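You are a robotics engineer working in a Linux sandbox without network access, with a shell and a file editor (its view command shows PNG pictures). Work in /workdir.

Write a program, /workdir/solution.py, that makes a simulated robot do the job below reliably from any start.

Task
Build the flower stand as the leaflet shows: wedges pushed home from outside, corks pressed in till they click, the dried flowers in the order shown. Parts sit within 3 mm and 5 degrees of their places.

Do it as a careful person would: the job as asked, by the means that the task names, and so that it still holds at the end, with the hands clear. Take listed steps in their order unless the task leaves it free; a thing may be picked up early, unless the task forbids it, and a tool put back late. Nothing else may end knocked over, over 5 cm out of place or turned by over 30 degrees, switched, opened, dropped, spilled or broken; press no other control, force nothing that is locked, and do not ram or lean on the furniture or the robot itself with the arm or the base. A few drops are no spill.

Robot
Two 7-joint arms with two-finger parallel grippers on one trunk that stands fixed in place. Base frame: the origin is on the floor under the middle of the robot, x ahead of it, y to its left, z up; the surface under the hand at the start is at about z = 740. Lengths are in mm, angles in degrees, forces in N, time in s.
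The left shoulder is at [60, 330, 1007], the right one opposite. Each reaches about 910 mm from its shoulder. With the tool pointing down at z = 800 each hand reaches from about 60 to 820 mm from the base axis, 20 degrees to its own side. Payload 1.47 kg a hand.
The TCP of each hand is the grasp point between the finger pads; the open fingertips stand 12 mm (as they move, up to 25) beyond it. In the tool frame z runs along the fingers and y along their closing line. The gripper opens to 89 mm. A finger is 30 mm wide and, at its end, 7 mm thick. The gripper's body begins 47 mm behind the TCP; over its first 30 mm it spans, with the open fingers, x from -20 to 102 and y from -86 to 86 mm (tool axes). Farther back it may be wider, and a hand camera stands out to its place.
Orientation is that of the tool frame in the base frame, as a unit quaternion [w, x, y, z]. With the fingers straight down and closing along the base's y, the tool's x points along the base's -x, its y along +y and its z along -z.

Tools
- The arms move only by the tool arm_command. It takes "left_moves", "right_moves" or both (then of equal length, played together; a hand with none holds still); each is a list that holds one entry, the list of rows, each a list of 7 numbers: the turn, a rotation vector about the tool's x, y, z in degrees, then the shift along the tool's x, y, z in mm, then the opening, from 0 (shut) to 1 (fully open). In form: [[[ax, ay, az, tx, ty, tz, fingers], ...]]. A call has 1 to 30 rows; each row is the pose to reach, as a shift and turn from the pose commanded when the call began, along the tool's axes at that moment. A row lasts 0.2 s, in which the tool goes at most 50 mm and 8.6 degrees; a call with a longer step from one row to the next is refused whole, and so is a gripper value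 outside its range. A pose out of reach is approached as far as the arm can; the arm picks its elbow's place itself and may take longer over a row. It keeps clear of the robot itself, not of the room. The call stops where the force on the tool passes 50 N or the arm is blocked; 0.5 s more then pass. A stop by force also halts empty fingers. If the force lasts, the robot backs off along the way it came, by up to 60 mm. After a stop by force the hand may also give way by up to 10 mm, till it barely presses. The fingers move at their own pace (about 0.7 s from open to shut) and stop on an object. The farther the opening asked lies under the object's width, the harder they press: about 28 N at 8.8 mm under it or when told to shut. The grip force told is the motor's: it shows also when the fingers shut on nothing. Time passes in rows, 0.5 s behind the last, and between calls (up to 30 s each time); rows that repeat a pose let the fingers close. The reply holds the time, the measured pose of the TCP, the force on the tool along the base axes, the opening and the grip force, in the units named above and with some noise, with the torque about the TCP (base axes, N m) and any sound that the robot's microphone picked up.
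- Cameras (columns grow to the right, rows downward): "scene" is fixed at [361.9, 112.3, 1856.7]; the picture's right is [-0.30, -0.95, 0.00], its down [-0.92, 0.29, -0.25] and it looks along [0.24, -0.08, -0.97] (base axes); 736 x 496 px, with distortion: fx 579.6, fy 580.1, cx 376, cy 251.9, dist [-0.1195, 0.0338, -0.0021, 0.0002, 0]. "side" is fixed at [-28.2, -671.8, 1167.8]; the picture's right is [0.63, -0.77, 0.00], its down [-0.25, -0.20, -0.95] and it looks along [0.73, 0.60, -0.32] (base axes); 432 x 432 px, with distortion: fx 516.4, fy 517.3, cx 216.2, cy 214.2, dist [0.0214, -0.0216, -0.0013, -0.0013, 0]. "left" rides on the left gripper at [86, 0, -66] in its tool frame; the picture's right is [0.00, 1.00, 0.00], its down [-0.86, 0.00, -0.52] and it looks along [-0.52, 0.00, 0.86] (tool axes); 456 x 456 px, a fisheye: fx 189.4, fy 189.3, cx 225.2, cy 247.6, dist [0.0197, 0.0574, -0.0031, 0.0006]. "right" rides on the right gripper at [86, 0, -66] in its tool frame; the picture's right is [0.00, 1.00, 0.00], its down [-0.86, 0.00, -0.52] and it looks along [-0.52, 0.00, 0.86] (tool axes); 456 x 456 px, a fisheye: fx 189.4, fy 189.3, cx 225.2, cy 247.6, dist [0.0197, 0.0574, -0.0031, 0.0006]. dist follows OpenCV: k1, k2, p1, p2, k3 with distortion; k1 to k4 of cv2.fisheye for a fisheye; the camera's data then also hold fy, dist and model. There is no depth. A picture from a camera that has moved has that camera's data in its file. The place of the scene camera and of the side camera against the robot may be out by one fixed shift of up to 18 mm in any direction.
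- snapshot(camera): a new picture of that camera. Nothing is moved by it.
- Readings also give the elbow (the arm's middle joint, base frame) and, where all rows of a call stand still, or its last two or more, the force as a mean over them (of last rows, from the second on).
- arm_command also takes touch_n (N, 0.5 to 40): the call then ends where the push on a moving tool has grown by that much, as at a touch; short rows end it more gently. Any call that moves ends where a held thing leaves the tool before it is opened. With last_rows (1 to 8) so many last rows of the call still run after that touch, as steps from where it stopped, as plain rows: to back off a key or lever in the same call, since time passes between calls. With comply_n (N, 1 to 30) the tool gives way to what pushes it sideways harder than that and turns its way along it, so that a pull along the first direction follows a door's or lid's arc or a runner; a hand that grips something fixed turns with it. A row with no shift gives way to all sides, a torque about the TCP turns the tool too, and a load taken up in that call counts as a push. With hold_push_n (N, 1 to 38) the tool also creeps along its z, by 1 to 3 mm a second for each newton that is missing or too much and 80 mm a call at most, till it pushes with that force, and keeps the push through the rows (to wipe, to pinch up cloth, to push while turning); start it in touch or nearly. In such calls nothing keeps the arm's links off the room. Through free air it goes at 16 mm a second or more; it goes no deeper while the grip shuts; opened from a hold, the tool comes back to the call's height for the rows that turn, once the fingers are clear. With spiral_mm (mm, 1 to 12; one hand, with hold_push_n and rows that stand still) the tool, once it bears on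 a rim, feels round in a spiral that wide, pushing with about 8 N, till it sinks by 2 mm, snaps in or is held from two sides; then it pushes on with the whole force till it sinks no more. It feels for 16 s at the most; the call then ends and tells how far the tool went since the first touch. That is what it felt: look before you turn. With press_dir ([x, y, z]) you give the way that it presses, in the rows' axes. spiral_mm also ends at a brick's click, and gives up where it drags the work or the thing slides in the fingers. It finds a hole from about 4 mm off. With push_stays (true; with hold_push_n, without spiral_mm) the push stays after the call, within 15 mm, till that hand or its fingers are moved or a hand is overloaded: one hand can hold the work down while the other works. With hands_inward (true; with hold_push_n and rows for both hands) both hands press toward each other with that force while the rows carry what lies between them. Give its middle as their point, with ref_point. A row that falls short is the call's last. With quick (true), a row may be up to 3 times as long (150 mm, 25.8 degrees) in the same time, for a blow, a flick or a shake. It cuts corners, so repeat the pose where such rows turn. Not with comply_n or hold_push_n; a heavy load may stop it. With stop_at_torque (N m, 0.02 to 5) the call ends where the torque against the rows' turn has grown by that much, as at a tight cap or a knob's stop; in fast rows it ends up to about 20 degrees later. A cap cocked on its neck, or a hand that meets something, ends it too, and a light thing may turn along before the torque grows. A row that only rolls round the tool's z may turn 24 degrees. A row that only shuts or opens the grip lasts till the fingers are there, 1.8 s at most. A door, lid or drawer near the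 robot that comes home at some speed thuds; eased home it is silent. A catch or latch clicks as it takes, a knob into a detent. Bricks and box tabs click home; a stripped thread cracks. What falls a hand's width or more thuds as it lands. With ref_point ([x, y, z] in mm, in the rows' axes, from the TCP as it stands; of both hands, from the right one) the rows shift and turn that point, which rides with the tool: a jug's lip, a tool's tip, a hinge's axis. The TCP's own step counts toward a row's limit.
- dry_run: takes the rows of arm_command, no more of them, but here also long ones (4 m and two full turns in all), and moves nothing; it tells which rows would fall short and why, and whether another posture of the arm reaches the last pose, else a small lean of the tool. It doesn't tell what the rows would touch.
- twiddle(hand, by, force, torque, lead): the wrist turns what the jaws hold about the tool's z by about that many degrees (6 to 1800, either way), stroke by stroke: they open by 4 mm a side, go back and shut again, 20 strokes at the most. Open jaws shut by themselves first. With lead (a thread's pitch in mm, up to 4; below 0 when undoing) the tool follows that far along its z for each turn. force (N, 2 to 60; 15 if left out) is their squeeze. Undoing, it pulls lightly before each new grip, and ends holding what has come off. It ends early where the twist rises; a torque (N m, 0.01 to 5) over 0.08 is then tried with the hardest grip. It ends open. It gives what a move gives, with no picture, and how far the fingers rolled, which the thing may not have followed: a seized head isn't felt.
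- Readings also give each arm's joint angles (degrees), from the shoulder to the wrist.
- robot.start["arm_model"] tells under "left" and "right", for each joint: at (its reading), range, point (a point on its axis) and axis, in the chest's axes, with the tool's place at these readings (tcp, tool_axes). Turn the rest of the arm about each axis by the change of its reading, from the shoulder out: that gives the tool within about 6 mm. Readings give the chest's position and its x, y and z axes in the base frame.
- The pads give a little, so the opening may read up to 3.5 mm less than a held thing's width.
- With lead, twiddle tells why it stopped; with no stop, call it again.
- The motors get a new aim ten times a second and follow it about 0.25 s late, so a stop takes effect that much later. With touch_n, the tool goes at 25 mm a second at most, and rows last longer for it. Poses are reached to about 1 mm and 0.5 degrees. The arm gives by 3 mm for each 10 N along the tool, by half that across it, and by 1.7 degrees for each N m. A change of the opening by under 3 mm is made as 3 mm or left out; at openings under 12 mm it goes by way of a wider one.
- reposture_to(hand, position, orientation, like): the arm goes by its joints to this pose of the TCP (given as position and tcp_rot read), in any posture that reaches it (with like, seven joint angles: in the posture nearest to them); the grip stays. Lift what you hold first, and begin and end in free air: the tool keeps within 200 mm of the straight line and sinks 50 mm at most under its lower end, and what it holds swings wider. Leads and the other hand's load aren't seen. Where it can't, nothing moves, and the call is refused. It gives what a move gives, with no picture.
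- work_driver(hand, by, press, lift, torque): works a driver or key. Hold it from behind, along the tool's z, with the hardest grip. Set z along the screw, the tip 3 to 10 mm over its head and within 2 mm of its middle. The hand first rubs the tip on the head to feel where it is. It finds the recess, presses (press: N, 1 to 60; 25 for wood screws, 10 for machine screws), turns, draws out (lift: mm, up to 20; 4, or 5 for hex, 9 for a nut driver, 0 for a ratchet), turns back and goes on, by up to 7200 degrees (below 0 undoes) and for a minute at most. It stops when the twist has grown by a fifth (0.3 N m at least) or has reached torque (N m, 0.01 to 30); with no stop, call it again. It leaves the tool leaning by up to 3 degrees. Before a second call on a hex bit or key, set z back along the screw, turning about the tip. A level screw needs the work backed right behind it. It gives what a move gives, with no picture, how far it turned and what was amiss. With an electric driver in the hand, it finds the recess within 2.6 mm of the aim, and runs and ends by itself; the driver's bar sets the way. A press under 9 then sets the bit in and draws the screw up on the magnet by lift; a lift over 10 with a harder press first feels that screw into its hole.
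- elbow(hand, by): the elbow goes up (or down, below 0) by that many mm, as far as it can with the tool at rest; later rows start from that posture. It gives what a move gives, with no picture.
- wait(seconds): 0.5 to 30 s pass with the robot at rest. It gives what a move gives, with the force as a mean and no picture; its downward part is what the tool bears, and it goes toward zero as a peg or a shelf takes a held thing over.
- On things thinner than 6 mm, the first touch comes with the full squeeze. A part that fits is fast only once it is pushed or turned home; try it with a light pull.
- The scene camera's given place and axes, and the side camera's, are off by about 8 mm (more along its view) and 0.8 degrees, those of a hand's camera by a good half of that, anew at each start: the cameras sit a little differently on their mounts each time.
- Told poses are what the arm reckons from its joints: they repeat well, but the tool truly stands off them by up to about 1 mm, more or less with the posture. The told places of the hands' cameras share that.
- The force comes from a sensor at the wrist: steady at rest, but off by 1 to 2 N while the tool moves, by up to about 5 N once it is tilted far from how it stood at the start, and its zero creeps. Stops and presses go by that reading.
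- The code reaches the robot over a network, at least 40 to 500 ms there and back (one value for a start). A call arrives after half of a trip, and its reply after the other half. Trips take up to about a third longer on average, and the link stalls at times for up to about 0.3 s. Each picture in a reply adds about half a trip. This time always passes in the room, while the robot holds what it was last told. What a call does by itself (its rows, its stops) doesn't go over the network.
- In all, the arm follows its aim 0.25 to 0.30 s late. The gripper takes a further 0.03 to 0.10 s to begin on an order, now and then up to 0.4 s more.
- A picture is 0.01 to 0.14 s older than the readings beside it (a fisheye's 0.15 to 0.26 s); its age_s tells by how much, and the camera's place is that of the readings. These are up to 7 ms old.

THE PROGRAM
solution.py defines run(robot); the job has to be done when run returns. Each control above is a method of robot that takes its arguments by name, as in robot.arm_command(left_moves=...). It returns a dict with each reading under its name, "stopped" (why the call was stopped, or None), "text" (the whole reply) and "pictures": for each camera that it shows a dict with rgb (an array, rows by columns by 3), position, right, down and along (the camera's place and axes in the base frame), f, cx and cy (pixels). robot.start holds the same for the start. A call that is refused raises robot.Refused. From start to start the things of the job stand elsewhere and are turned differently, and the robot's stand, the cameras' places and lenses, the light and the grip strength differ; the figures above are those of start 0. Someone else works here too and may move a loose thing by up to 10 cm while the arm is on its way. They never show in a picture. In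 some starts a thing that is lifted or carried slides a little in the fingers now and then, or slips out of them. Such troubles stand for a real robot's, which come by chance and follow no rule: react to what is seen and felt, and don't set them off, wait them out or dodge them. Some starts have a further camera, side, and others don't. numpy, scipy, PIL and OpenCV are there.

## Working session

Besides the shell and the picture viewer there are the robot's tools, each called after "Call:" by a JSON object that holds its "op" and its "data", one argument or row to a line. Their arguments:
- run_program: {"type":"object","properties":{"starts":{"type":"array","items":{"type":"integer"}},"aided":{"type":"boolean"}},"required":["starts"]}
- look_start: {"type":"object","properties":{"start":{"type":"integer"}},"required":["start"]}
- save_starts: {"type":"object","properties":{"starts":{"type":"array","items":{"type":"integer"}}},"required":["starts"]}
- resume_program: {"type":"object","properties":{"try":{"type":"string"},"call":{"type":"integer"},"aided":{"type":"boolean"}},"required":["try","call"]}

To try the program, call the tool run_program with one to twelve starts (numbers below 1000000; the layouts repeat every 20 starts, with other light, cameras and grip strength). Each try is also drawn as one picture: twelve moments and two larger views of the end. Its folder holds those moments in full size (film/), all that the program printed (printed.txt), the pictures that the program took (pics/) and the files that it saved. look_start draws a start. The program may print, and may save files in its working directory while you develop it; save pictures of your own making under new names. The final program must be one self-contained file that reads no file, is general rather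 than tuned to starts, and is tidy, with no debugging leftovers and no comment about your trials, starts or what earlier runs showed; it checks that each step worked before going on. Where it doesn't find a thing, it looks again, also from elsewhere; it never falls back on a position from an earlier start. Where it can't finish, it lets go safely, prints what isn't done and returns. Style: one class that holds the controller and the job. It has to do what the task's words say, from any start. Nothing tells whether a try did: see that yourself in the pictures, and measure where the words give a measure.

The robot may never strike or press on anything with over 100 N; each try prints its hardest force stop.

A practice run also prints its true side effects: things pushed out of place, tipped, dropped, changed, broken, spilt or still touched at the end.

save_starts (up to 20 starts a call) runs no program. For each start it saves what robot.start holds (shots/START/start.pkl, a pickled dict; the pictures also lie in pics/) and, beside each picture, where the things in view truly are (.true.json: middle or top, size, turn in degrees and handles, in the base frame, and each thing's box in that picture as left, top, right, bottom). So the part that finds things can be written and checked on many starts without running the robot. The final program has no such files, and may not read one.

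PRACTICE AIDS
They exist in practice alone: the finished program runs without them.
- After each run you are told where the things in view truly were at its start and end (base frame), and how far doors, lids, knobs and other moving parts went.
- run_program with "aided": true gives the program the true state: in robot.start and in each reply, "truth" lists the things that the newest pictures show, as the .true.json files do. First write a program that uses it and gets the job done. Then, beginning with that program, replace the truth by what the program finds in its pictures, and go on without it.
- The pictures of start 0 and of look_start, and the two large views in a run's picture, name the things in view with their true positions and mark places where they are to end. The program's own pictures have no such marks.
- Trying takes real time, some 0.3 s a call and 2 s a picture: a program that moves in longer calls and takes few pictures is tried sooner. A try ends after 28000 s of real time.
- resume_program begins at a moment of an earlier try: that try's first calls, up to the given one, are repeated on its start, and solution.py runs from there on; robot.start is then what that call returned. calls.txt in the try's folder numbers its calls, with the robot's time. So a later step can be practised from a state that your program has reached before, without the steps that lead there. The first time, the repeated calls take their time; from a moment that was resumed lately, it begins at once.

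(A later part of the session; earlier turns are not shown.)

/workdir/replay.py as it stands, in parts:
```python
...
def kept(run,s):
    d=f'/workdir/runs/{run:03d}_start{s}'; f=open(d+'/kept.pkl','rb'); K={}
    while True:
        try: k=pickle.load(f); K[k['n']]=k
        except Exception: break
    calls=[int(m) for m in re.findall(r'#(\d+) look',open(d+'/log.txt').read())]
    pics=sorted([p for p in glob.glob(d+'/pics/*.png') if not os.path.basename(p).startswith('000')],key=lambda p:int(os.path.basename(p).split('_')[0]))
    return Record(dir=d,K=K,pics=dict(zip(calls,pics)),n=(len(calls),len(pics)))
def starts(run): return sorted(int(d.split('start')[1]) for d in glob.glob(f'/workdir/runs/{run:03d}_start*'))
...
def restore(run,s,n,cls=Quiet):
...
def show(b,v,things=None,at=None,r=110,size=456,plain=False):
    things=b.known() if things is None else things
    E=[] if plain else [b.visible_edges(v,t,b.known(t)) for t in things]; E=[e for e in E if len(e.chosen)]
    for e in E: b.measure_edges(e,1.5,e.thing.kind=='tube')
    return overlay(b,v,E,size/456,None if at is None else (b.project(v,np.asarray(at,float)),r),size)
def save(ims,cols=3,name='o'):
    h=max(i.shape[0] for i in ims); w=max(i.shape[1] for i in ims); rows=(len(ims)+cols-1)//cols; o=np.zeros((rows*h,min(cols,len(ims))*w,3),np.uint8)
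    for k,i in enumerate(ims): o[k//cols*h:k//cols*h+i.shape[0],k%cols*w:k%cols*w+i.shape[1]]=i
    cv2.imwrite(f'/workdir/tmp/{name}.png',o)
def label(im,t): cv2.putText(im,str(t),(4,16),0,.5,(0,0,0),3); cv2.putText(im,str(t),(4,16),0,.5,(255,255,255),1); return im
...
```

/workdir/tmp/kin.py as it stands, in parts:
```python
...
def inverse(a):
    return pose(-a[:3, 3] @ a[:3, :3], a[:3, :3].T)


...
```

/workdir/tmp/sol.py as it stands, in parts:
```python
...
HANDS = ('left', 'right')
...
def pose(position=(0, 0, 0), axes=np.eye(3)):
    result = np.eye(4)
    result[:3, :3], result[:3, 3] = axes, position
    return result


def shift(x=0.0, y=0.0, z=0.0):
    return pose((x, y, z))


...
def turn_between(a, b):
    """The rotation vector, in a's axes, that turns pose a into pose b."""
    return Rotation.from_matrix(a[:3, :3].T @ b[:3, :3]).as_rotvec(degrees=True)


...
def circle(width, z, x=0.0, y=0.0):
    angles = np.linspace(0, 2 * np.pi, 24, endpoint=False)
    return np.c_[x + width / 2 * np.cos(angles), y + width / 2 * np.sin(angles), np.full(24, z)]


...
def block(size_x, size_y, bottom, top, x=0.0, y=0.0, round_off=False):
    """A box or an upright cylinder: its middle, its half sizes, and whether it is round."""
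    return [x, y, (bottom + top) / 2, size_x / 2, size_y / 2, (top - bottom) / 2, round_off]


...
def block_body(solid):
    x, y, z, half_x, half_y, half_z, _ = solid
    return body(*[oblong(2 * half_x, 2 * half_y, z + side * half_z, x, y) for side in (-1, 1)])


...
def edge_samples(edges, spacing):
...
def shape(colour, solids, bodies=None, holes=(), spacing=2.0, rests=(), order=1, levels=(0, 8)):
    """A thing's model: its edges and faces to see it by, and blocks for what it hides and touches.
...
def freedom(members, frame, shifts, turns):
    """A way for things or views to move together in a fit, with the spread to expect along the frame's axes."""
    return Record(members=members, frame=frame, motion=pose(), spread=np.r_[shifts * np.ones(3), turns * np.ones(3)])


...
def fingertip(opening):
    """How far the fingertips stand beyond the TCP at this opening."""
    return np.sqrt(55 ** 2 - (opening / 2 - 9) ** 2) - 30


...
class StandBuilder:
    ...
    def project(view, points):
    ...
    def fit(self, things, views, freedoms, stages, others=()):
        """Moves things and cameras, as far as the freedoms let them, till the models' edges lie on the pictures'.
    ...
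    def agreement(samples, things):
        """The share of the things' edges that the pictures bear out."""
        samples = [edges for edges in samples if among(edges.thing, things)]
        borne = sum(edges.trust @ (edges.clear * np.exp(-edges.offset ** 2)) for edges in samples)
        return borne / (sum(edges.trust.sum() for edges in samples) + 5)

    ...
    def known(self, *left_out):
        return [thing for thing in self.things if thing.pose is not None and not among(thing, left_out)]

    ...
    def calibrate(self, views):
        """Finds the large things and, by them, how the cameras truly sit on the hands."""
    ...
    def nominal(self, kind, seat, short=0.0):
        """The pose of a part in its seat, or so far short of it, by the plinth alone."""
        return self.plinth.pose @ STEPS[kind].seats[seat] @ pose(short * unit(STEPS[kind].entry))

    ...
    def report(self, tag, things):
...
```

```bash
cd /workdir; W=420 ./lg.py 10 58 0 80 q 2>/dev/null| head -30; cat > tmp/cal1.py <<'E'
from replay import *
run,s=int(sys.argv[1]),int(sys.argv[2])
b,views,k=restore(run,s,1); nominal=dict(b.mounts)
b.calibrate(views)
for h in HANDS: print(h,(inverse(nominal[h])@b.mounts[h])[:3,3].round(1),turn_between(nominal[h],b.mounts[h]).round(2))
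b.report('cal',b.known()); print(b.lines[-1].replace('|','\n'))
save([label(show(b,v,size=380),v.hand) for v in views],4)
E
./py tmp/cal1.py 10 58
```

```text
42 k1 search plinth 269 169 [710.5 30. 751.] fill 0.93 edges 0.26 True
 search pale rail 200 138 [576.6 313.7 745.] fill 0.65 edges 0.41 True
 search plinth 276 176 [707.4 22.5 751.] fill 0.95 edges 0.50 True
 search pale rail 183 123 [576.8 310.1 746.9] fill 0.72 edges 0.62 False
 laid out dark rail fill 0.60 edges 0.52
 laid out rail tray fill 0.78 edges 0.32
 search parts tray 307 298 [598.6 -271. 763.4] fill 0.77 edges 0.26 True
 search parts tray 9 9 [597.3 -636.7 763.5] fill 0.09 edges 0.14 True
 search post 447 85 [810.6 227.1 743.7] fill 0.90 edges 0.49 False
 search post 362 76 [462. 220.1 795.6] fill 0.74 edges 0.39 False
 search post 286 33 [722. -366.2 761.] fill -0.45 edges 0.14 True
 search post 253 32 [645.8 -171.3 756.] fill -0.34 edges 0.18 True
 search post 221 126 [869.1 147.5 767.6] fill 0.61 edges 0.33 False
 search post 95 29 [504.6 -129.6 761.] fill -0.53 edges 0.11 True
 laid out lavender fill 0.76 edges 0.54
 laid out billy button fill 0.57 edges 0.57
 laid out globe amaranth fill 0.79 edges 0.60
 laid out bunny tail fill 0.61 edges 0.49
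 search tube 296 134 [498.2 -454.9 752.5] fill 0.89 edges 0.74 True
 search tube 162 74 [596.5 -199. 794.] fill 0.88 edges 0.55 True
 search tube 88 57 [520.5 -190.9 794.] fill 0.89 edges 0.57 True
 search tube 31 31 [634.8 -297.3 794.] fill 0.91 edges 0.54 True
 search cork 898 280 [455.4 219.8 760.5] fill 0.94 edges 0.18 True
 search cork 618 189 [745. -400.1 750.5] fill 0.93 edges 0.59 True
 search cork 429 186 [668.6 -138.1 750.5] fill 0.87 edges 0.54 True
 search cork 243 182 [545.7 -137.5 750.5] fill 0.87 edges 0.56 True
 search cork 61 48 [565.6 -354.1 760.5] fill 0.89 edges 0.63 True
 search wedge 88 68 [491.6 -133.2 755.4] fill 0.39 edges 0.46 True
 search wedge 20 20 [454.2 -327.1 755.4] fill -0.02 edges 0.47 True
 survey plinth (707.8 26.9 751.0) y116 t0L ERR[-4.2 1.9 -0.0 y1 t0] | pale rail (575.6 308.7 746.9) y179 t1 ERR[-0.4 -1.3 -14.1 y0 t1] | dark rail (577.1 394.1 744.9) y-1 t1L ERR[-0.9 -0.9 -16.1 y0 t1] | rail tray (576.0 309.5 738.4) y-1 t1L | parts tray (599.6 -269.6 763.4) y1 t0L | post (810.6 227.1 743.7) y94 t100 ERR[-0.4 -0.9 -14.3 y0 t1] | post (869.1 147.5 767.6) y-180 t88 ERR[58.1 -80.5 9.6 y0 t-11] | lavender
left [ 2.5  7.2 -0.4] [-0.18  0.1  -0.14]
right [4.1 1.7 4.4] [-0.03 -0.15  0.27]
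  cal plinth (712.0 24.8 750.9) y115 t0L ERR[-0.0 -0.2 -0.1 y0 t0] 
 pale rail (576.0 310.5 761.0) y179 t0L ERR[0.0 0.5 0.0 y-0 t0] 
 dark rail (577.8 395.7 761.0) y-1 t0L ERR[-0.2 0.7 0.0 y-0 t0] 
 rail tray (576.1 310.4 752.4) y-1 t0L 
 parts tray (600.1 -270.6 763.3) y0 t0L
```

```bash
cd /workdir; cat src/45_find.py
```

```text
    # ------------------------------------------------------------ searching pictures for things

    def cover(self, view, things, afresh=True):
        """Marks in the view how far away known things are, and which colour they account for."""
        eye, rays = view.pose[:3, 3], (self.rays[view.hand] @ view.pose[:3, :3].T).reshape(-1, 3)
        if afresh:
            to_table = (TABLE - eye[2]) / np.minimum(rays[:, 2], -1e-3)
            view.range = np.where(rays.any(1), self.depth(eye, rays, [view.gripper], 2.0), 0)
            beyond = eye[0] + to_table * rays[:, 0] < self.edge + 10
            view.accounted = {colour: beyond & (colour in ('oak', 'walnut', 'slate', 'cream')) for colour in COLOURS}
        for thing in things:
            depth = self.depth(eye, rays, [thing], 2.0)
            view.range = np.minimum(view.range, depth + 4)
            view.accounted[thing.shape.colour] |= depth < np.inf

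    def votes(self, view, colour, points):
        """Whether the view shows that colour at the points (1) or not (-1), and whether they are hidden from it."""
        rows, columns = view.rgb.shape[:2]
        pixels = self.project(view, points) + 0.5
        column = np.clip(pixels[..., 0], 0, columns - 1).astype(np.int32)
        row = np.clip(pixels[..., 1], 0, rows - 1).astype(np.int32)
        coarse = (row >> 1) * self.rays[view.hand].shape[1] + (column >> 1)
        distance = norm(points - view.pose[:3, 3].astype(points.dtype))
        seen, sharpness = view.range[coarse] > distance, np.minimum(1, 300 / distance) ** 4
        vote = self.colour_map(view, colour)[row, column]
        return sharpness * np.where(seen & ~(view.accounted[colour][coarse] & (vote > 0)), vote, 0), sharpness * ~seen

    def silhouette(self, model, poses, views, step=1):
        """For each pose, how much more of the thing's area shows its colour than not, and how much of it counts."""
        poses, (gain, counted) = poses.astype(np.float32), np.zeros((2, len(poses)))
        points = carry_all(poses, model.faces.points[::step].astype(np.float32))
        normals = step * model.faces.normals[::step].astype(np.float32) @ poses[:, :3, :3].transpose(0, 2, 1)
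        for view in views:
            areas = np.maximum(dot(normals, unit(view.pose[:3, 3].astype(np.float32) - points)), 0)
            vote, hidden = self.votes(view, model.colour, points)
            gain += dot(areas, vote - 0.1 * hidden)
            counted += dot(areas, np.abs(vote))
        return gain, counted

    def coloured_points(self, colour, views, points):
        """Those of the points at which the views agree on that colour."""
        votes = np.array([self.votes(view, colour, points)[0] for view in views])
        return points[votes.sum(0) > 0.3 * np.abs(votes).sum(0) + min(0.55, 0.25 * len(views))]

    def best_views(self, views, point, count):
        """The nearest views that have the point in the picture."""
        views = [view for view in views if self.in_picture(view, self.project(view, point))]
        return sorted(views, key=lambda view: norm(view.pose[:3, 3] - point))[:count]

    def guess_poses(self, kind, rest, seeds, count):
        """Random poses in that way of resting which put some point of the thing on one of the seeds."""
        model, random = SHAPES[kind], self.random
        poses = motions(np.zeros((count, 3)), np.outer(random.uniform(0, 360, count), Z)) @ rest
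        anchors = model.middle + 0.8 * (random.choice(model.faces.points, count) - model.middle)
        poses[:, :3, 3] = random.choice(seeds, count) - dot(poses[:, :3, :3], anchors[:, None])
        lowest = poses[:, 2, 3] + carry(rest, model.corners)[:, 2].min()
        level = TABLE + model.levels[np.abs(lowest[:, None] - TABLE - model.levels).argmin(1)]
        poses[:, 2, 3] += np.where((lowest < level + 10) | (kind in FLAT_THINGS), level - lowest, 0)
        return poses

    def sunk(self, kind, poses):
        """For each pose of a thing, how deep it would lie in the table or in the base of a tray."""
        corners = carry_all(poses, SHAPES[kind].corners)
        floor = np.full(corners.shape[:2], TABLE)
        for tray in self.known() * (kind not in LARGE_THINGS):
            if 'tray' in tray.kind:
                floor[(np.abs(carry(inverse(tray.pose), corners)[..., :2]) < (126, 116)).all(-1)] = TABLE + 8
        return np.maximum(0, (floor - corners[..., 2]).max(1))

    def climb(self, kind, poses, views, sizes, tilting):
        """Improves each pose by random steps of falling size, for the thing's silhouette to match the views."""
        model, trials = SHAPES[kind], 20
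        for size in sizes:
            steps = self.random.normal(size=(len(poses), trials, 6)) * self.random.random((len(poses), trials, 1))
            steps[:, 0] = steps[:, :trials // 2, 2:5] = 0
            steps = size * model.span * steps.reshape(-1, 6) * [1, 1, kind not in FLAT_THINGS, tilting, tilting, 1]
            tried = np.repeat(poses, trials, 0)
            middles = carry_all(tried, model.middle[None])[:, 0]
            tried[:, :3, 3] -= middles
            tried = motions(middles + steps[:, :3], steps[:, 3:] * 80 / model.span) @ tried
            tried[:, 2, 3] += self.sunk(kind, tried)
            gains = self.silhouette(model, tried, views, 2 if size > 0.1 else 1)[0].reshape(-1, trials)
            poses = tried[np.arange(len(poses)) * trials + gains.argmax(1)]
        order = np.argsort(-gains.max(1))
        return poses[order], gains.max(1)[order]

    @staticmethod
    def distinct(model, poses, share=0.5):
        """The poses without those that are much like an earlier one."""
        kept = []
        for place in poses:
            corners = carry_all(place @ model.symmetries, model.corners)
            if all(norm(corners - carry(other, model.corners)).max(1).min() > share * model.span for other in kept):
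                kept.append(place)
        return np.array(kept)

    def at_rest(self, kind, place, within):
        """The pose of rest on a level surface that is near this pose, if there is one."""
        model = SHAPES[kind]
        ups = (model.rests[:, None] @ model.symmetries)[..., 2, :3].reshape(-1, 3)
        if len(model.symmetries) > 2:
            ups = (model.rests @ turn(Z, 180 - heading(place[2])))[:, 2, :3]
        up = ups[np.argmax(ups @ place[2, :3])]
        if up @ place[2, :3] > np.cos(np.radians(6 + 150 / model.span)):
            place = about(carry(place, model.middle), tip_onto(place[:3, :3] @ up, Z)) @ place
            gaps = TABLE + model.levels - carry(place, model.corners)[:, 2].min()
            place = moved(place, Z * gaps[np.abs(gaps).argmin()])
            if np.abs(gaps).min() < within and self.sunk(kind, place[None])[0] < 3:
                return place
        return None

    def rate(self, thing, views, free, stages, others):
        """Fits a thing to the views, and notes how well its edges and its colour then agree with them."""
        thing.edges = self.agreement(self.fit([thing], views, [free], stages, others), [thing])
        gain, counted = self.silhouette(thing.shape, thing.pose[None], views)
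        thing.fill = gain[0] / (counted[0] + 30)
        thing.score = (thing.edges + 0.3 * thing.fill + 0.07 * thing.level - 0.15 * (thing.pose[2, 2] < -0.5)
                       - 0.15 * (self.sunk(thing.kind, thing.pose[None])[0] > 4))
        return thing

    def try_pose(self, kind, place, level, views, others):
        """Fits a thing to the views from this pose, level or free to tilt."""
        thing = Record(kind=kind, shape=SHAPES[kind], pose=place, level=level)
        shifts, turns = ((4, 4, 0.1), (0.03, 0.03, 6)) if level else (3, 6)
        stages = WIDE_STAGES if kind in LARGE_THINGS else COLOUR_STAGES if kind == 'tube' else STAGES
        return self.rate(thing, views, freedom([thing], pose(self.middle(thing)), shifts, turns), stages, others)

    def along_stalk(self, model, place, views):
        """The pose of a flower that lies with its head there, and its stalk where the views show a thin line."""
        head = (model.neck + model.radius) / 2 * Z
        poses = motions(np.tile(carry(place, head), (240, 1)), np.outer(np.arange(0, 360, 1.5), Z))
        poses = poses @ model.rests[1] @ pose(-head)
        line = carry_all(poses, np.outer(np.linspace(5, model.neck - 5, 25), Z))
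        beside, ridges = 5 * poses[:, None, :3, 1], 0
        for view in views:
            left, middle, right = (cv2.remap(view.shades, self.project(view, line + side * beside), None,
                                             cv2.INTER_LINEAR) for side in (-1, 0, 1))
            ridges += np.clip(dot(middle - left, middle - right), 0, 0.005).sum(1)
        return poses[np.argmax(ridges)]

    def lettering(self, place, views):
        """How much lighter a lying sign is near its top, where the lettering is, than at its foot."""
        top = np.array([(x, 2 * np.sign(place[2, 1]), z) for x in range(-12, 13, 2) for z in range(22, 27)])
        bands, lighter = carry(place, [top, top * (1, 1, -1) + 30 * Z]), 0
        for view in views:
            shades = cv2.remap(view.shades, self.project(view, bands), None, cv2.INTER_LINEAR)[..., 0].mean(1)
            lighter += np.clip((shades[0] - shades[1]) / shades.sum(), -0.2, 0.2) / apart(view.pose, place) ** 2
        return lighter

    def best_fit(self, kind, seeds, views, others):
        """The pose in which a thing of that kind best accounts for the coloured points."""
        model, flat, poses = SHAPES[kind], kind in FLAT_THINGS, []
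        for rest in model.rests:
            guesses = self.guess_poses(kind, rest, seeds, 300)
            poses += list(guesses[np.argsort(-self.silhouette(model, guesses, views, 3)[0])[:4]])
        poses, gains = self.climb(kind, np.array(poses), views, (0.35, 0.25, 0.2, 0.12), False)
        poses = self.distinct(model, poses[gains >= gains[0] - 0.5 * abs(gains[0])])[:6]
        if kind in LARGE_THINGS:
            poses, gains = self.climb(kind, poses[:2], views, (0.25, 0.2, 0.15, 0.1, 0.1, 0.07, 0.05), False)
            place = self.at_rest(kind, poses[0], 12)
            fits = [self.try_pose(kind, poses[0] if place is None else place, place is not None, views, others)]
            fits += [self.try_pose(kind, fits[0].pose @ other, fits[0].level, views, others)
                     for other in LOOK_ALIKES[kind.split()[-1]]]
            if flat or max(thing.edges for thing in fits) > self.sure:
                return max(fits, key=lambda thing: thing.score)
        poses = self.distinct(model, [*poses, *[poses[0] @ about(model.middle, turn(axis, 180)) for axis in (X, Y, Z)]])
        poses, gains = self.climb(kind, poses, views, (0.2, 0.12, 0.08, 0.05), False)
        tilted, more = self.climb(kind, poses[:3], views, (0.25, 0.2, 0.15, 0.1, 0.07, 0.05), True)
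        poses, gains, fits = np.r_[poses, tilted], np.r_[gains, more], []
        places = list(self.distinct(model, poses[gains >= gains.max() - 0.25 * abs(gains.max())], 0.25)[:8])
        places += [thing.was for thing in self.of_kind(kind) if thing.pose is None and thing.was is not None
                   and norm(seeds - carry(thing.was, model.middle)).min() < model.span]
        if kind in FLOWERS:
            places.append(self.along_stalk(model, places[0], views))
        for place in places:
            fits.append(self.try_pose(kind, place, False, views, others))
            place = self.at_rest(kind, fits[-1].pose, 5)
            if place is not None:
                fits.append(self.try_pose(kind, place, True, views, others))
        best = max(fits, key=lambda thing: thing.score)
        if kind == 'sign' and abs(best.pose[2, 2]) < 0.7 and self.lettering(best.pose, views) < 0:
            best.pose = best.pose @ about(model.middle, turn(Y, 180))
        return best

    def search(self, kind, count, views, known, points):
        """Looks among the points for so many things of a kind that are none of the known things."""
        model, found, doubtful = SHAPES[kind], [], []
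        seeds = self.coloured_points(model.colour, views, points)
        for _ in range(count + 4):
            if len(found) == count or len(seeds) < 2:
                break
            crowd = cKDTree(seeds).query_ball_point(seeds, model.span, return_length=True)
            middle = seeds[np.argmax(crowd * np.interp(seeds[:, 0] - self.edge, (380, 460), (1, 0.1)))]
            near = norm(seeds - middle) < 1.2 * model.span
            chosen = self.best_views(views, middle.astype(float), 10 if kind in FLAT_THINGS else 6)
            thing = self.best_fit(kind, seeds[near], chosen, [*known, *found])
            self.log('search', kind, len(seeds), near.sum(), carry(thing.pose, model.middle).round(1), 'fill %.2f edges %.2f' % (thing.fill, thing.edges), thing.level)  #DBG
            if thing.fill > 0.3 and thing.edges > self.sure:
                found.append(thing)
                for view in views:
                    self.cover(view, [thing], afresh=False)
                seeds = self.coloured_points(model.colour, views, seeds)
            else:
                doubtful += [thing] * bool(thing.fill > 0 and thing.edges + 0.1 * thing.fill > 0.8 * self.sure)
                seeds = seeds[~near]
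        for thing in sorted(doubtful, key=lambda each: -each.score):
            if len(found) < count and all(norm(self.middle(thing) - self.middle(other)) > model.span for other in found):
                found.append(thing)
                for view in views:
                    self.cover(view, [thing], afresh=False)
        return found

    @staticmethod
    def middle(thing):
        return carry(thing.pose, thing.shape.middle)
```

```bash
cd /workdir; cat src/10_build.py; cat > tmp/fing.py <<'E'
from replay import *
ims=[]
for s in (58,53):
    b,views,k=restore(10,s,1)
    for h in HANDS:
        V=[v for v in views if v.hand==h]
        m=np.median([v.rgb for v in V],0); sd=np.std([v.rgb for v in V],0)
        ims.append(cv2.resize(m[230:420,40:416,::-1].astype(np.uint8),None,fx=2,fy=2,interpolation=cv2.INTER_CUBIC))
save(ims,2)
E
./py tmp/fing.py
```

```text
# ---------------------------------------------------------------- shapes

def oblong(size_x, size_y, z, x=0.0, y=0.0):
    return np.array([[x + i * size_x / 2, y + j * size_y / 2, z]
                     for i, j in ((-1, -1), (1, -1), (1, 1), (-1, 1))])


def circle(width, z, x=0.0, y=0.0):
    angles = np.linspace(0, 2 * np.pi, 24, endpoint=False)
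    return np.c_[x + width / 2 * np.cos(angles), y + width / 2 * np.sin(angles), np.full(24, z)]


def scaled(ring, factor):
    return ring.mean(0) + factor * (ring - ring.mean(0))


def skin(rings):
    """The surface through the rings: its facets, and its outer edges.

    An edge holds its start, its end, and the normals and middles of the two facets that meet there.
    """
    a = np.array(rings, float)
    b = np.roll(a, -1, 1)
    normals = unit(np.cross(b[1:] - a[:-1], a[1:] - b[:-1]))
    facets = np.stack([a[:-1], b[:-1], b[1:], a[1:]], 2)
    middles = facets.mean(2)
    around = np.stack([a[1:-1], b[1:-1], normals[:-1], normals[1:], middles[:-1], middles[1:]], 2)
    along = np.stack([a[:-1], a[1:], np.roll(normals, 1, 1), normals, np.roll(middles, 1, 1), middles], 2)
    edges = np.concatenate([around.reshape(-1, 6, 3), along.reshape(-1, 6, 3)])
    return Record(facets=facets.reshape(-1, 4, 3), edges=edges[dot(edges[:, 5] - edges[:, 4], edges[:, 2]) < -1e-3])


def body(*rings):
    return skin([scaled(rings[0], 0.01), *rings, scaled(rings[-1], 0.01)])


def turned(*profile):
    """A round body from pairs of width and height."""
    return body(*[circle(width, z) for width, z in profile])


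def hole(ring, inward=-Z):
    rim = skin([scaled(ring, 1.8), ring, ring + 10 * inward]).edges
    return Record(facets=np.zeros((0, 4, 3)), edges=rim[np.abs(rim[:, 2] @ inward) > 0.9])


def block(size_x, size_y, bottom, top, x=0.0, y=0.0, round_off=False):
    """A box or an upright cylinder: its middle, its half sizes, and whether it is round."""
    return [x, y, (bottom + top) / 2, size_x / 2, size_y / 2, (top - bottom) / 2, round_off]


def rod(width, bottom, top):
    return block(width, width, bottom, top, round_off=True)


def block_body(solid):
    x, y, z, half_x, half_y, half_z, _ = solid
    return body(*[oblong(2 * half_x, 2 * half_y, z + side * half_z, x, y) for side in (-1, 1)])


def surface(solids, spacing):
    """Points all over the faces of the blocks."""
    clouds = []
    for solid in np.array(solids, float):
        half = solid[3:6]
        ticks = [np.linspace(-1, 1, int(np.ceil(2 * size / spacing)) + 1) for size in half]
        for k in range(3):
            face = np.stack(np.meshgrid(*ticks[:k], [-1, 1], *ticks[k + 1:]), -1).reshape(-1, 3)
            if solid[6]:
                face[:, :2] /= np.maximum(1, norm(face[:, :2]))[:, None]
            clouds.append(solid[:3] + face * half)
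    return np.unique(np.concatenate(clouds), axis=0)


def edge_samples(edges, spacing):
    counts = np.maximum(1, np.round(norm(edges[:, 1] - edges[:, 0]) / spacing)).astype(int)
    shares = np.concatenate([(np.arange(count) + 0.5) / count for count in counts])[:, None]
    edges = np.repeat(edges, counts, 0)
    tangents = unit(edges[:, 1] - edges[:, 0])
    return Record(points=edges[:, 0] + shares * (edges[:, 1] - edges[:, 0]), tangents=tangents, normals=edges[:, 2:4],
                  widths=2 * norm(np.cross(edges[:, 4:] - edges[:, :1], tangents[:, None])),
                  smooth=dot(edges[:, 2], edges[:, 3]) > 0.85)


def face_samples(facets, count=240):
    """Points spread evenly over the facets, with normals as long as the area that each stands for."""
    normals = np.cross(facets[:, 2] - facets[:, 0], facets[:, 3] - facets[:, 1]) / 2
    areas, steps = np.cumsum(norm(normals)), np.arange(count) + 0.5
    chosen = np.searchsorted(areas, steps / count * areas[-1])
    u, v = (steps * 0.7549 % 1)[:, None], (steps * 0.5698 % 1)[:, None]
    a, b, c, d = facets[chosen].transpose(1, 0, 2)
    return Record(points=(a + u * (b - a)) * (1 - v) + (d + u * (c - d)) * v,
                  normals=unit(normals[chosen]) * areas[-1] / count)


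def shape(colour, solids, bodies=None, holes=(), spacing=2.0, rests=(), order=1, levels=(0, 8)):
    """A thing's model: its edges and faces to see it by, and blocks for what it hides and touches.

    The rests are the ways in which it can lie other than upright, the levels the heights over the table at which it
    may do so; order counts the turns about z after which it looks the same.
    """
    skins = [*(bodies or map(block_body, solids)), *holes]
    facets = np.concatenate([each.facets for each in skins])
    corners = np.unique(facets.reshape(-1, 3).round(2), axis=0)
    middle = (corners.min(0) + corners.max(0)) / 2
    span = norm(corners - middle).max()
    return Record(colour=colour, solids=np.array(solids, float), cloud=surface(solids, 2.0), corners=corners,
                  edges=edge_samples(np.concatenate([each.edges for each in skins]), spacing),
                  faces=face_samples(facets), middle=middle, span=span, radius=span,
                  rests=np.array([pose(), *rests]), levels=np.array(levels),
                  symmetries=np.array([turn(Z, 360 * k / order) for k in range(order)]))


def first_hit(solids, origin, rays, margin):
    """How far each ray goes before it meets one of the blocks, grown by margin."""
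    result = np.full(len(rays), np.inf)
    steps = 1 / np.where(np.abs(rays.T) < 1e-6, 1e-6, rays.T)
    for solid in solids:
        start, half = origin - solid[:3], np.maximum(solid[3:6] + margin, 0.1)
        middle, span = -start[:, None] * steps, half[:, None] * np.abs(steps)
        enter, leave = (middle - span).max(0), (middle + span).min(0)
        if solid[6]:
            flat = rays[:, 0] ** 2 + rays[:, 1] ** 2 + 1e-12
            nearest = -rays[:, :2] @ start[:2] / flat
            chord = np.sqrt(np.maximum(nearest ** 2 + (half[0] ** 2 - start[:2] @ start[:2]) / flat, 0))
            enter, leave = np.maximum(enter, nearest - chord), np.minimum(leave, nearest + chord)
        result = np.where((0 < enter) & (enter < leave) & (enter < result), enter, result)
    return result
```

View /workdir/tmp/o.png

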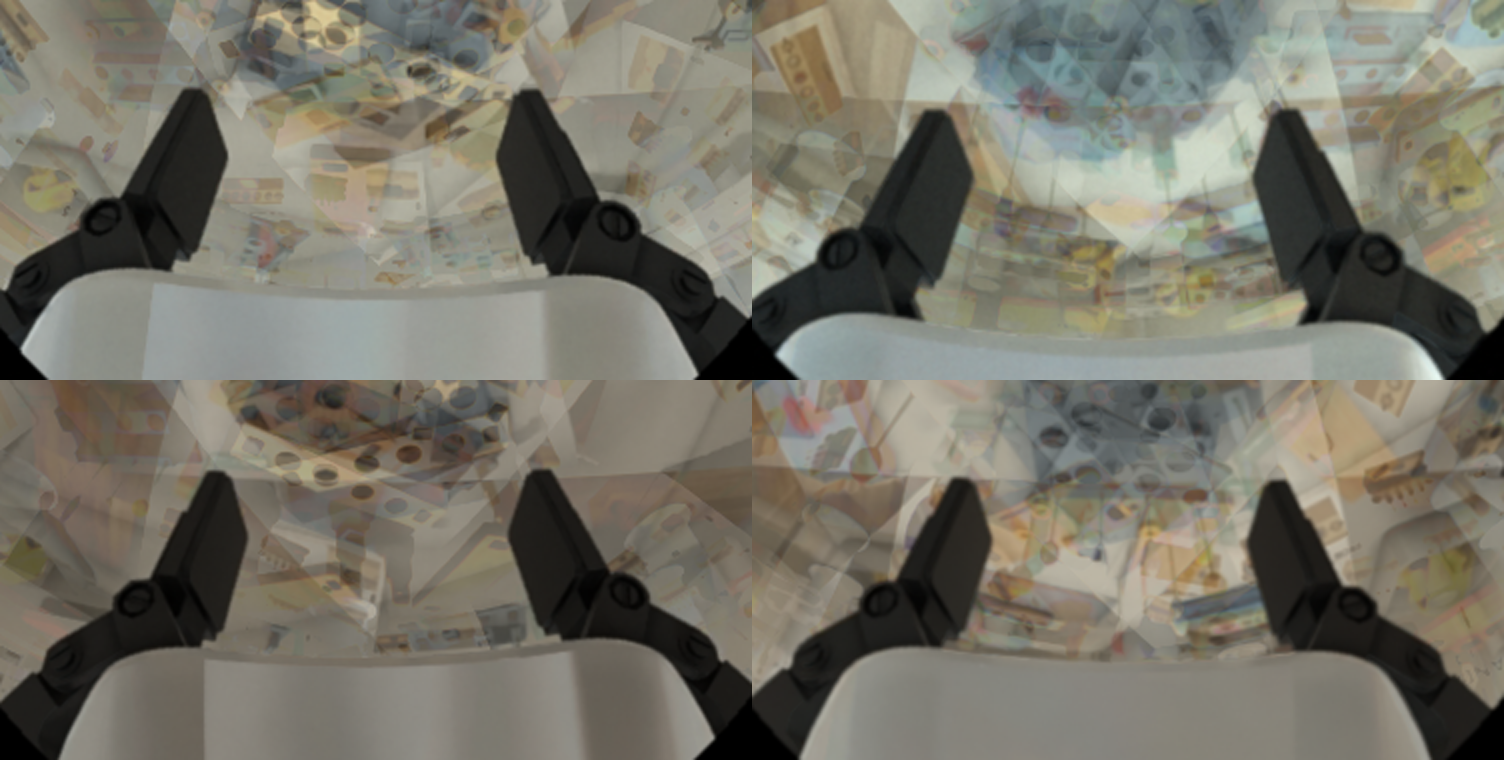

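```bash
cd /workdir; cat src/15_free.py src/14_tint.py; grep -n "def overlay" -A22 dev.py
```

```text
def freedom(members, frame, shifts, turns):
    """A way for things or views to move together in a fit, with the spread to expect along the frame's axes."""
    return Record(members=members, frame=frame, motion=pose(), spread=np.r_[shifts * np.ones(3), turns * np.ones(3)])


def among(thing, things):
    return any(thing is other for other in things)


# ---------------------------------------------------------------- the arms

JOINT_LIMITS = np.array([[-170, -110, -170, 24, -170, -85, -169], [170, 110, 170, 168, 170, 170, 169]])
EASY_JOINTS = np.array([[-120, -60, -70, 42, -95, 10, -150], [120, 75, 70, 150, 95, 130, 150]])
JOINT_WEIGHTS = np.array([0, 0, 1.2, 0, 0.5, 0, 0.02]) * 1e-4
WIDEST, STAND_OFF, ARMS_APART = 89.0, 60.0, 190.0
AT_EASE = {'left': tool_pose((260, 460, 1080), 215), 'right': tool_pose((260, -460, 1080), 145)}
SURVEYED = {'left': np.array([600.0, 280, 1030]), 'right': np.array([600.0, -280, 1030])}
SURVEY_ROUND = np.array([(-130, -220, 0), (80, -190, 0), (120, 0, 0), (70, 200, 0), (-130, 220, 0)])
CAMERA_AND_WRIST = [block(34, 34, -80, -44, x=94), block(40, 30, -80, -60, x=58), block(30, 44, -128, -82, x=-47),
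                    rod(100, -270, -150)]
ARM_GIRTH = np.array([(0, 0, -55), (45, 0, -35), (-45, 0, -35), (0, 45, -35), (0, -45, -35)])
MAP_CORNER, MAP_SIZE = np.array([0, -800]), np.array([1000, 1600])


def fingertip(opening):
    """How far the fingertips stand beyond the TCP at this opening."""
    return np.sqrt(55 ** 2 - (opening / 2 - 9) ** 2) - 30


@lru_cache(maxsize=None)
def gripper_shape(opening):
    """Blocks for the finger plates and their ribs, then for the links and the body."""
    tip, half = fingertip(opening), opening / 2
    fingers = [(31, 7, tip - 42, tip, 3.5), (16, 7, tip - 42, tip - 6, 10.5), (32, 22, tip - 54, tip - 36, 12),
               (32, 38, -50, tip - 52, 19)]
    solids = [block(*sizes, y=side * (half + out)) for *sizes, out in fingers for side in (-1, 1)]
    return Record(solids=np.array([*solids, block(64, 106, -150, -47, x=7)]), middle=-50 * Z, radius=125.0)


@lru_cache(maxsize=None)
def gripper_cloud(opening, shut_to, coming=0.0):
    """Points on all that the gripper sweeps as it comes so far along its axis and shuts to that width."""
    solids = np.r_[gripper_shape(opening).solids, CAMERA_AND_WRIST] + [0, 0, -coming / 2, 0, 0, coming / 2, 0]
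    fingers = np.r_[solids[:4], gripper_shape(shut_to).solids[:2]]
    return np.r_[surface(fingers, 5.5), surface(solids[4:] + np.array([0, 0, 0, 3, 3, 3, 0]), 13)].astype(np.float32)


def cells(points):
    """Where the points fall in a flattened height map of square millimetres."""
    row, column = (np.clip(points[..., k] - MAP_CORNER[k], 0, MAP_SIZE[k] - 1).astype(np.int32) for k in (0, 1))
    return row * MAP_SIZE[1] + column


# ---------------------------------------------------------------- colours

SHADES = np.array([[0.33, 0.34, 0.33], [1, -1, 0], [-0.5, -0.5, 1]], np.float32)
TINTS = np.array([[1, 0, -1], [-0.5, 1, -0.5], [0, 1, 0]], np.float32)


def above(limit, softness, warm=0.0, green=0.0, light=0.0):
    """A soft bound on a pixel's tints, which are logarithms measured against the table's colour."""
    return np.array([warm, green, light, -limit], np.float32) / softness


def below(limit, softness, **tints):
    return -above(limit, softness, **tints)


COLOURS = {
    'oak': [above(0.17, 0.07, warm=1), above(-0.025, 0.015, green=1, warm=-0.06), below(0.2, 0.04, green=1)],
    'walnut': [above(0.09, 0.05, warm=1), below(-0.017, 0.012, green=1, warm=-0.04), above(-0.18, 0.04, green=1),
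               below(-0.1, 0.2, light=1)],
    'glass': [above(0.028, 0.015, green=1), above(0.035, 0.015, green=1, warm=-0.2), below(0.2, 0.04, green=1),
              above(-0.34, 0.05, warm=1)],
    'slate': [below(-0.075, 0.04, warm=1, light=0.03), below(0.035, 0.015, green=1), above(-0.06, 0.02, green=1)],
    'purple': [below(-0.13, 0.05, green=1), below(0.1, 0.1, warm=1)],
    'yellow': [above(0.22, 0.06, green=1), above(0.5, 0.1, warm=1)],
    'crimson': [below(-0.2, 0.06, green=1), above(0.25, 0.1, warm=1)],
    'cream': [above(0.018, 0.01, green=1), above(0.01, 0.04, warm=1), below(0.3, 0.05, warm=1)],
}

# The stages of a fit: how many pixels far it looks for an edge, and whether by colour or else by shade.
FINE_STAGES = [(4, False), (3, False), (2, False), (1.5, False)]
STAGES = [(5, True), (3, True), (3, False), (2, False), (1.5, False)]
COLOUR_STAGES = [(reach, True) for reach, _ in STAGES]
SHADE_STAGES = [(8, False), (6, False), *FINE_STAGES]
WIDE_STAGES = [(14, True), (12, True), (10, True), (7, True), *STAGES]
11:def overlay(d,v,samples,scale=2,crop=None,size=None):
12-    im=v.lens['rgb'][...,::-1]; o=np.zeros(2)
13-    if crop is not None:
14-        c,r=crop; o=np.array(c)-r; scale=size/(2*r)
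15-        M=np.array([[scale,0,-o[0]*scale],[0,scale,-o[1]*scale]]); im=cv2.warpAffine(im,M,(size,size),flags=cv2.INTER_CUBIC)
16-    else: im=cv2.warpAffine(im,np.array([[scale,0,0],[0,scale,0]],float),(int(456*scale),)*2,flags=cv2.INTER_CUBIC)
17-    for e in samples:
18-        if e.view is v:
19-            T=e.thing.pose; uv=(d.project(v,e.thing.shape.edges.points[e.chosen]@T[:3,:3].T+T[:3,3])-o)*scale
20-            ok=(abs(e.offset)<0.8)&(e.clear>.3) if hasattr(e,'offset') else np.ones(len(uv),bool)
21-            for p,g in zip(uv,ok): cv2.circle(im,(int(p[0]*16),int(p[1]*16)),12,(0,255,0) if g else (0,0,255),-1,cv2.LINE_AA,4)
22-    return im
```

```bash
cd /workdir; cat > tmp/fing2.py <<'E'
from replay import *
ims=[]
for s,h in ((53,'left'),(46,'right')):
    b,views,k=restore(10,s,1); k2=kept(10,s).K[2]
    V=[v for v in views if v.hand==h]; v=V[0]
    m=np.median([x.lens['rgb'] for x in V],0).astype(np.float32)
    v.pose=k2['mounts'][h]; w=v.gripper.shape
    tip=fingertip(88.8)
    for side in (-1,1):
        c=b.project(v,np.array([0,side*50.,tip-22])); r=55; sc=700/(2*r); o=c-r
        im=cv2.warpAffine(np.clip((m[...,::-1]/255)**0.55*255,0,255).astype(np.uint8),np.array([[sc,0,-o[0]*sc],[0,sc,-o[1]*sc]]),(700,600),flags=cv2.INTER_CUBIC)
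        for sol in ([block(30,7,tip-42,tip,y=side*(44.4+3.5)),block(16,7,tip-42,tip-6,y=side*(44.4+10.5))]):
            e=edge_samples(block_body(sol).edges,1.5); uv=(b.project(v,e.points)-o)*sc
            for p in uv: cv2.circle(im,(int(p[0]*16),int(p[1]*16)),16,(0,255,0),-1,cv2.LINE_AA,4)
        ims.append(im)
save(ims,2)
E
./py tmp/fing2.py
```

```text
(no output)
```

View /workdir/tmp/o.png

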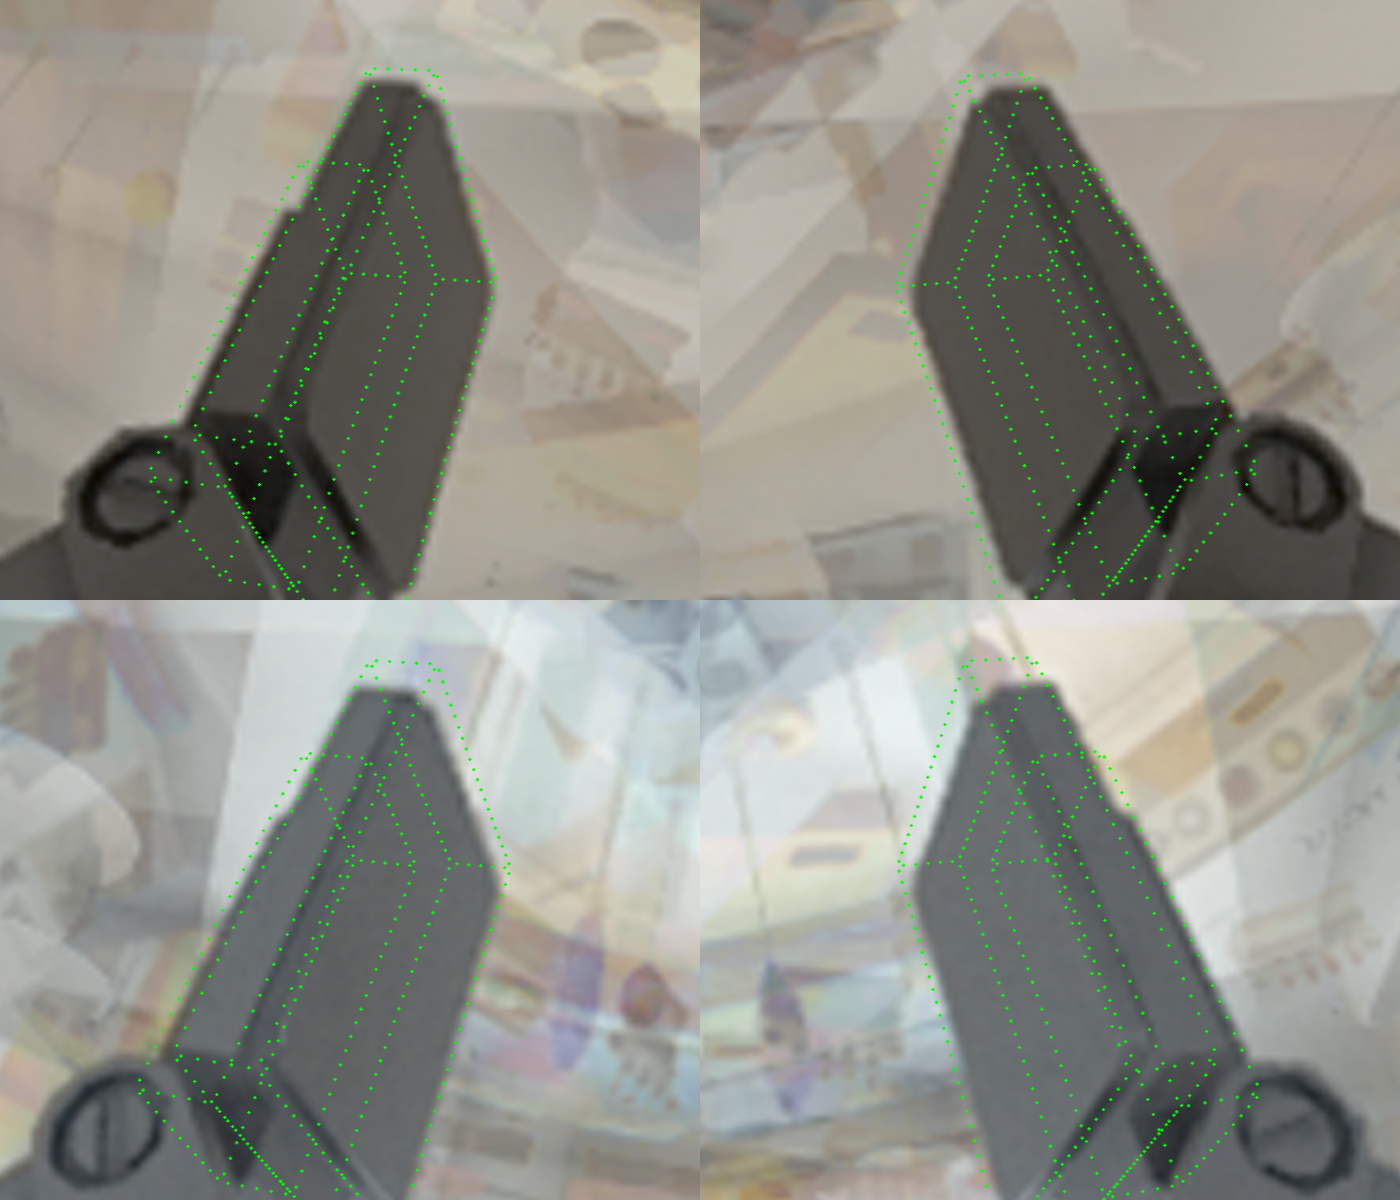

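```bash
cd /workdir; cat > tmp/fing3.py <<'E'
from replay import *
from scipy.optimize import least_squares
D=[]
for s in starts(10):
    b,views,k=restore(10,s,1); k2=kept(10,s).K[2]
    for h in HANDS:
        V=[v for v in views if v.hand==h]
        br=np.max([v.shades[...,0] for v in V],0)
        D.append((s,h,b,V[0],br,b.mounts[h].copy(),k2['mounts'][h]))
def fingers(p):
    wx,yi,th,tip=p
    return shape('black',[block(wx,th,-25,tip,y=sd*(yi+th/2)) for sd in (-1,1)],spacing=1.5)
def run(p,d,start,stages,sh=6,tu=0.01):
    s,h,b,v0,br,nom,cal=d
    v=Record(pose=start.copy(),lens=v0.lens,rgb=v0.rgb,colours={'black':(1-2*np.minimum(br,1)).astype(np.float32)},gripper=Record(pose=shift(z=-1000),shape=v0.gripper.shape))
    t=Record(pose=pose(),shape=p); f=freedom([v],None,sh,tu)
    E=b.fit([t],[v],[f],stages); return v,E,b.agreement(E,[t])
ST=[(r,True) for r in (5,4,3,2,1.5)]
good=[d for d in D if (d[0],d[1])!=(58,'left')]
def res(p):
    F=fingers(p); R=[];A=[]
    for d in good:
        v,E,a=run(F,d,d[6],ST); R.append((v.pose-d[6])[:3,3]); A.append(a)
    return np.array(R),np.mean(A)
if __name__=='__main__':
  for p in ([30,44.4,7,12.1],[28,44.4,7,10.5],[28,44.4,8,10.5],[26,44.4,8,10.5],[28,44.9,7.5,10.5],[26,44.9,7.5,11],[24,44.9,7.5,11],[26,44.9,7,11],[26,45.4,7,11]):
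    R,a=res(p); print(p,R.mean(0),R.std(0),'%.3f'%a)
E
./py tmp/fing3.py
```

```text
[30, 44.4, 7, 12.1] [-0.99 -0.5   2.8 ] [0.48 0.44 0.78] 0.454
[28, 44.4, 7, 10.5] [-1.5  -0.46  1.15] [0.36 0.47 0.77] 0.356
[28, 44.4, 8, 10.5] [-0.56 -0.5   1.07] [0.41 0.46 0.76] 0.430
[26, 44.4, 8, 10.5] [-1.76 -0.52  1.  ] [0.43 0.5  0.78] 0.308
[28, 44.9, 7.5, 10.5] [-0.41 -0.51  0.23] [0.36 0.48 0.77] 0.371
[26, 44.9, 7.5, 11] [-1.63 -0.52  0.77] [0.42 0.49 0.77] 0.295
[24, 44.9, 7.5, 11] [-2.03 -0.33  0.67] [1.35 0.54 0.91] 0.286
[26, 44.9, 7, 11] [-2.23 -0.52  0.84] [0.41 0.48 0.74] 0.276
[26, 45.4, 7, 11] [-1.55 -0.52 -0.05] [0.41 0.5  0.78] 0.272
```

```bash
cd /workdir; cat > tmp/fing4.py <<'E'
sys_=__import__('sys'); sys_.path.insert(0,'/workdir/tmp')
from fing3 import *
import itertools
def fingers2(p):
    x0,x1,yi,th,tip,base=p
    return shape('black',[block(x1-x0,th,base,tip,x=(x0+x1)/2,y=sd*(yi+th/2)) for sd in (-1,1)],spacing=1.5)
def res2(p):
    F=fingers2(p); R=[];A=[];O=[]
    for d in good:
        v,E,a=run(F,d,d[6],ST); R.append((v.pose-d[6])[:3,3]); A.append(a); O.append(np.sqrt(np.mean(E[0].offset**2)))
    return np.array(R),np.mean(A),np.mean(O)
def cost(p):
    R,a,o=res2([*p,-25]); return -a+0.1*np.sum(R.mean(0)[[0,2]]**2)
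from scipy.optimize import minimize
x0=np.array([-15,15,44.9,7.5,10.5])
r=minimize(cost,x0,method='Nelder-Mead',options=dict(maxfev=160,initial_simplex=[x0]+[x0+e for e in np.eye(5)*1.0]))
print(r.x,res2([*r.x,-25])[0].mean(0),res2([*r.x,-25])[0].std(0),res2([*r.x,-25])[1:])
ims=[]
F=fingers2([*r.x,-25])
for d in good[:2]:
    v,E,a=run(F,d,d[6],ST); b=d[2]
    for side in (-1,1):
        c=b.project(v,np.array([0,side*50.,-10])); rr=55; sc=500/(2*rr); o=c-rr
        im=cv2.warpAffine(np.clip(np.dstack([d[4]]*3)*200,0,255).astype(np.uint8),np.array([[sc,0,-o[0]*sc],[0,sc,-o[1]*sc]]),(500,500),flags=cv2.INTER_CUBIC)
        e=E[0]; uv=(b.project(v,F.edges.points[e.chosen])-o)*sc
        for p,g,ol in zip(uv,abs(e.offset)<0.7,e.outline):
            if ol: cv2.circle(im,(int(p[0]*16),int(p[1]*16)),20,(0,255,0) if g else (0,0,255),-1,cv2.LINE_AA,4)
        ims.append(im)
save(ims,4)
E
time ./py tmp/fing4.py
```

```text
[-14.59  15.07  44.61   7.74   9.71] [-0.02 -0.49 -0.01] [0.52 0.43 0.75] (np.float64(0.47792040548934284), np.float32(1.1064636))
real	0m31.375s
user	0m30.891s
sys	0m0.476s
```

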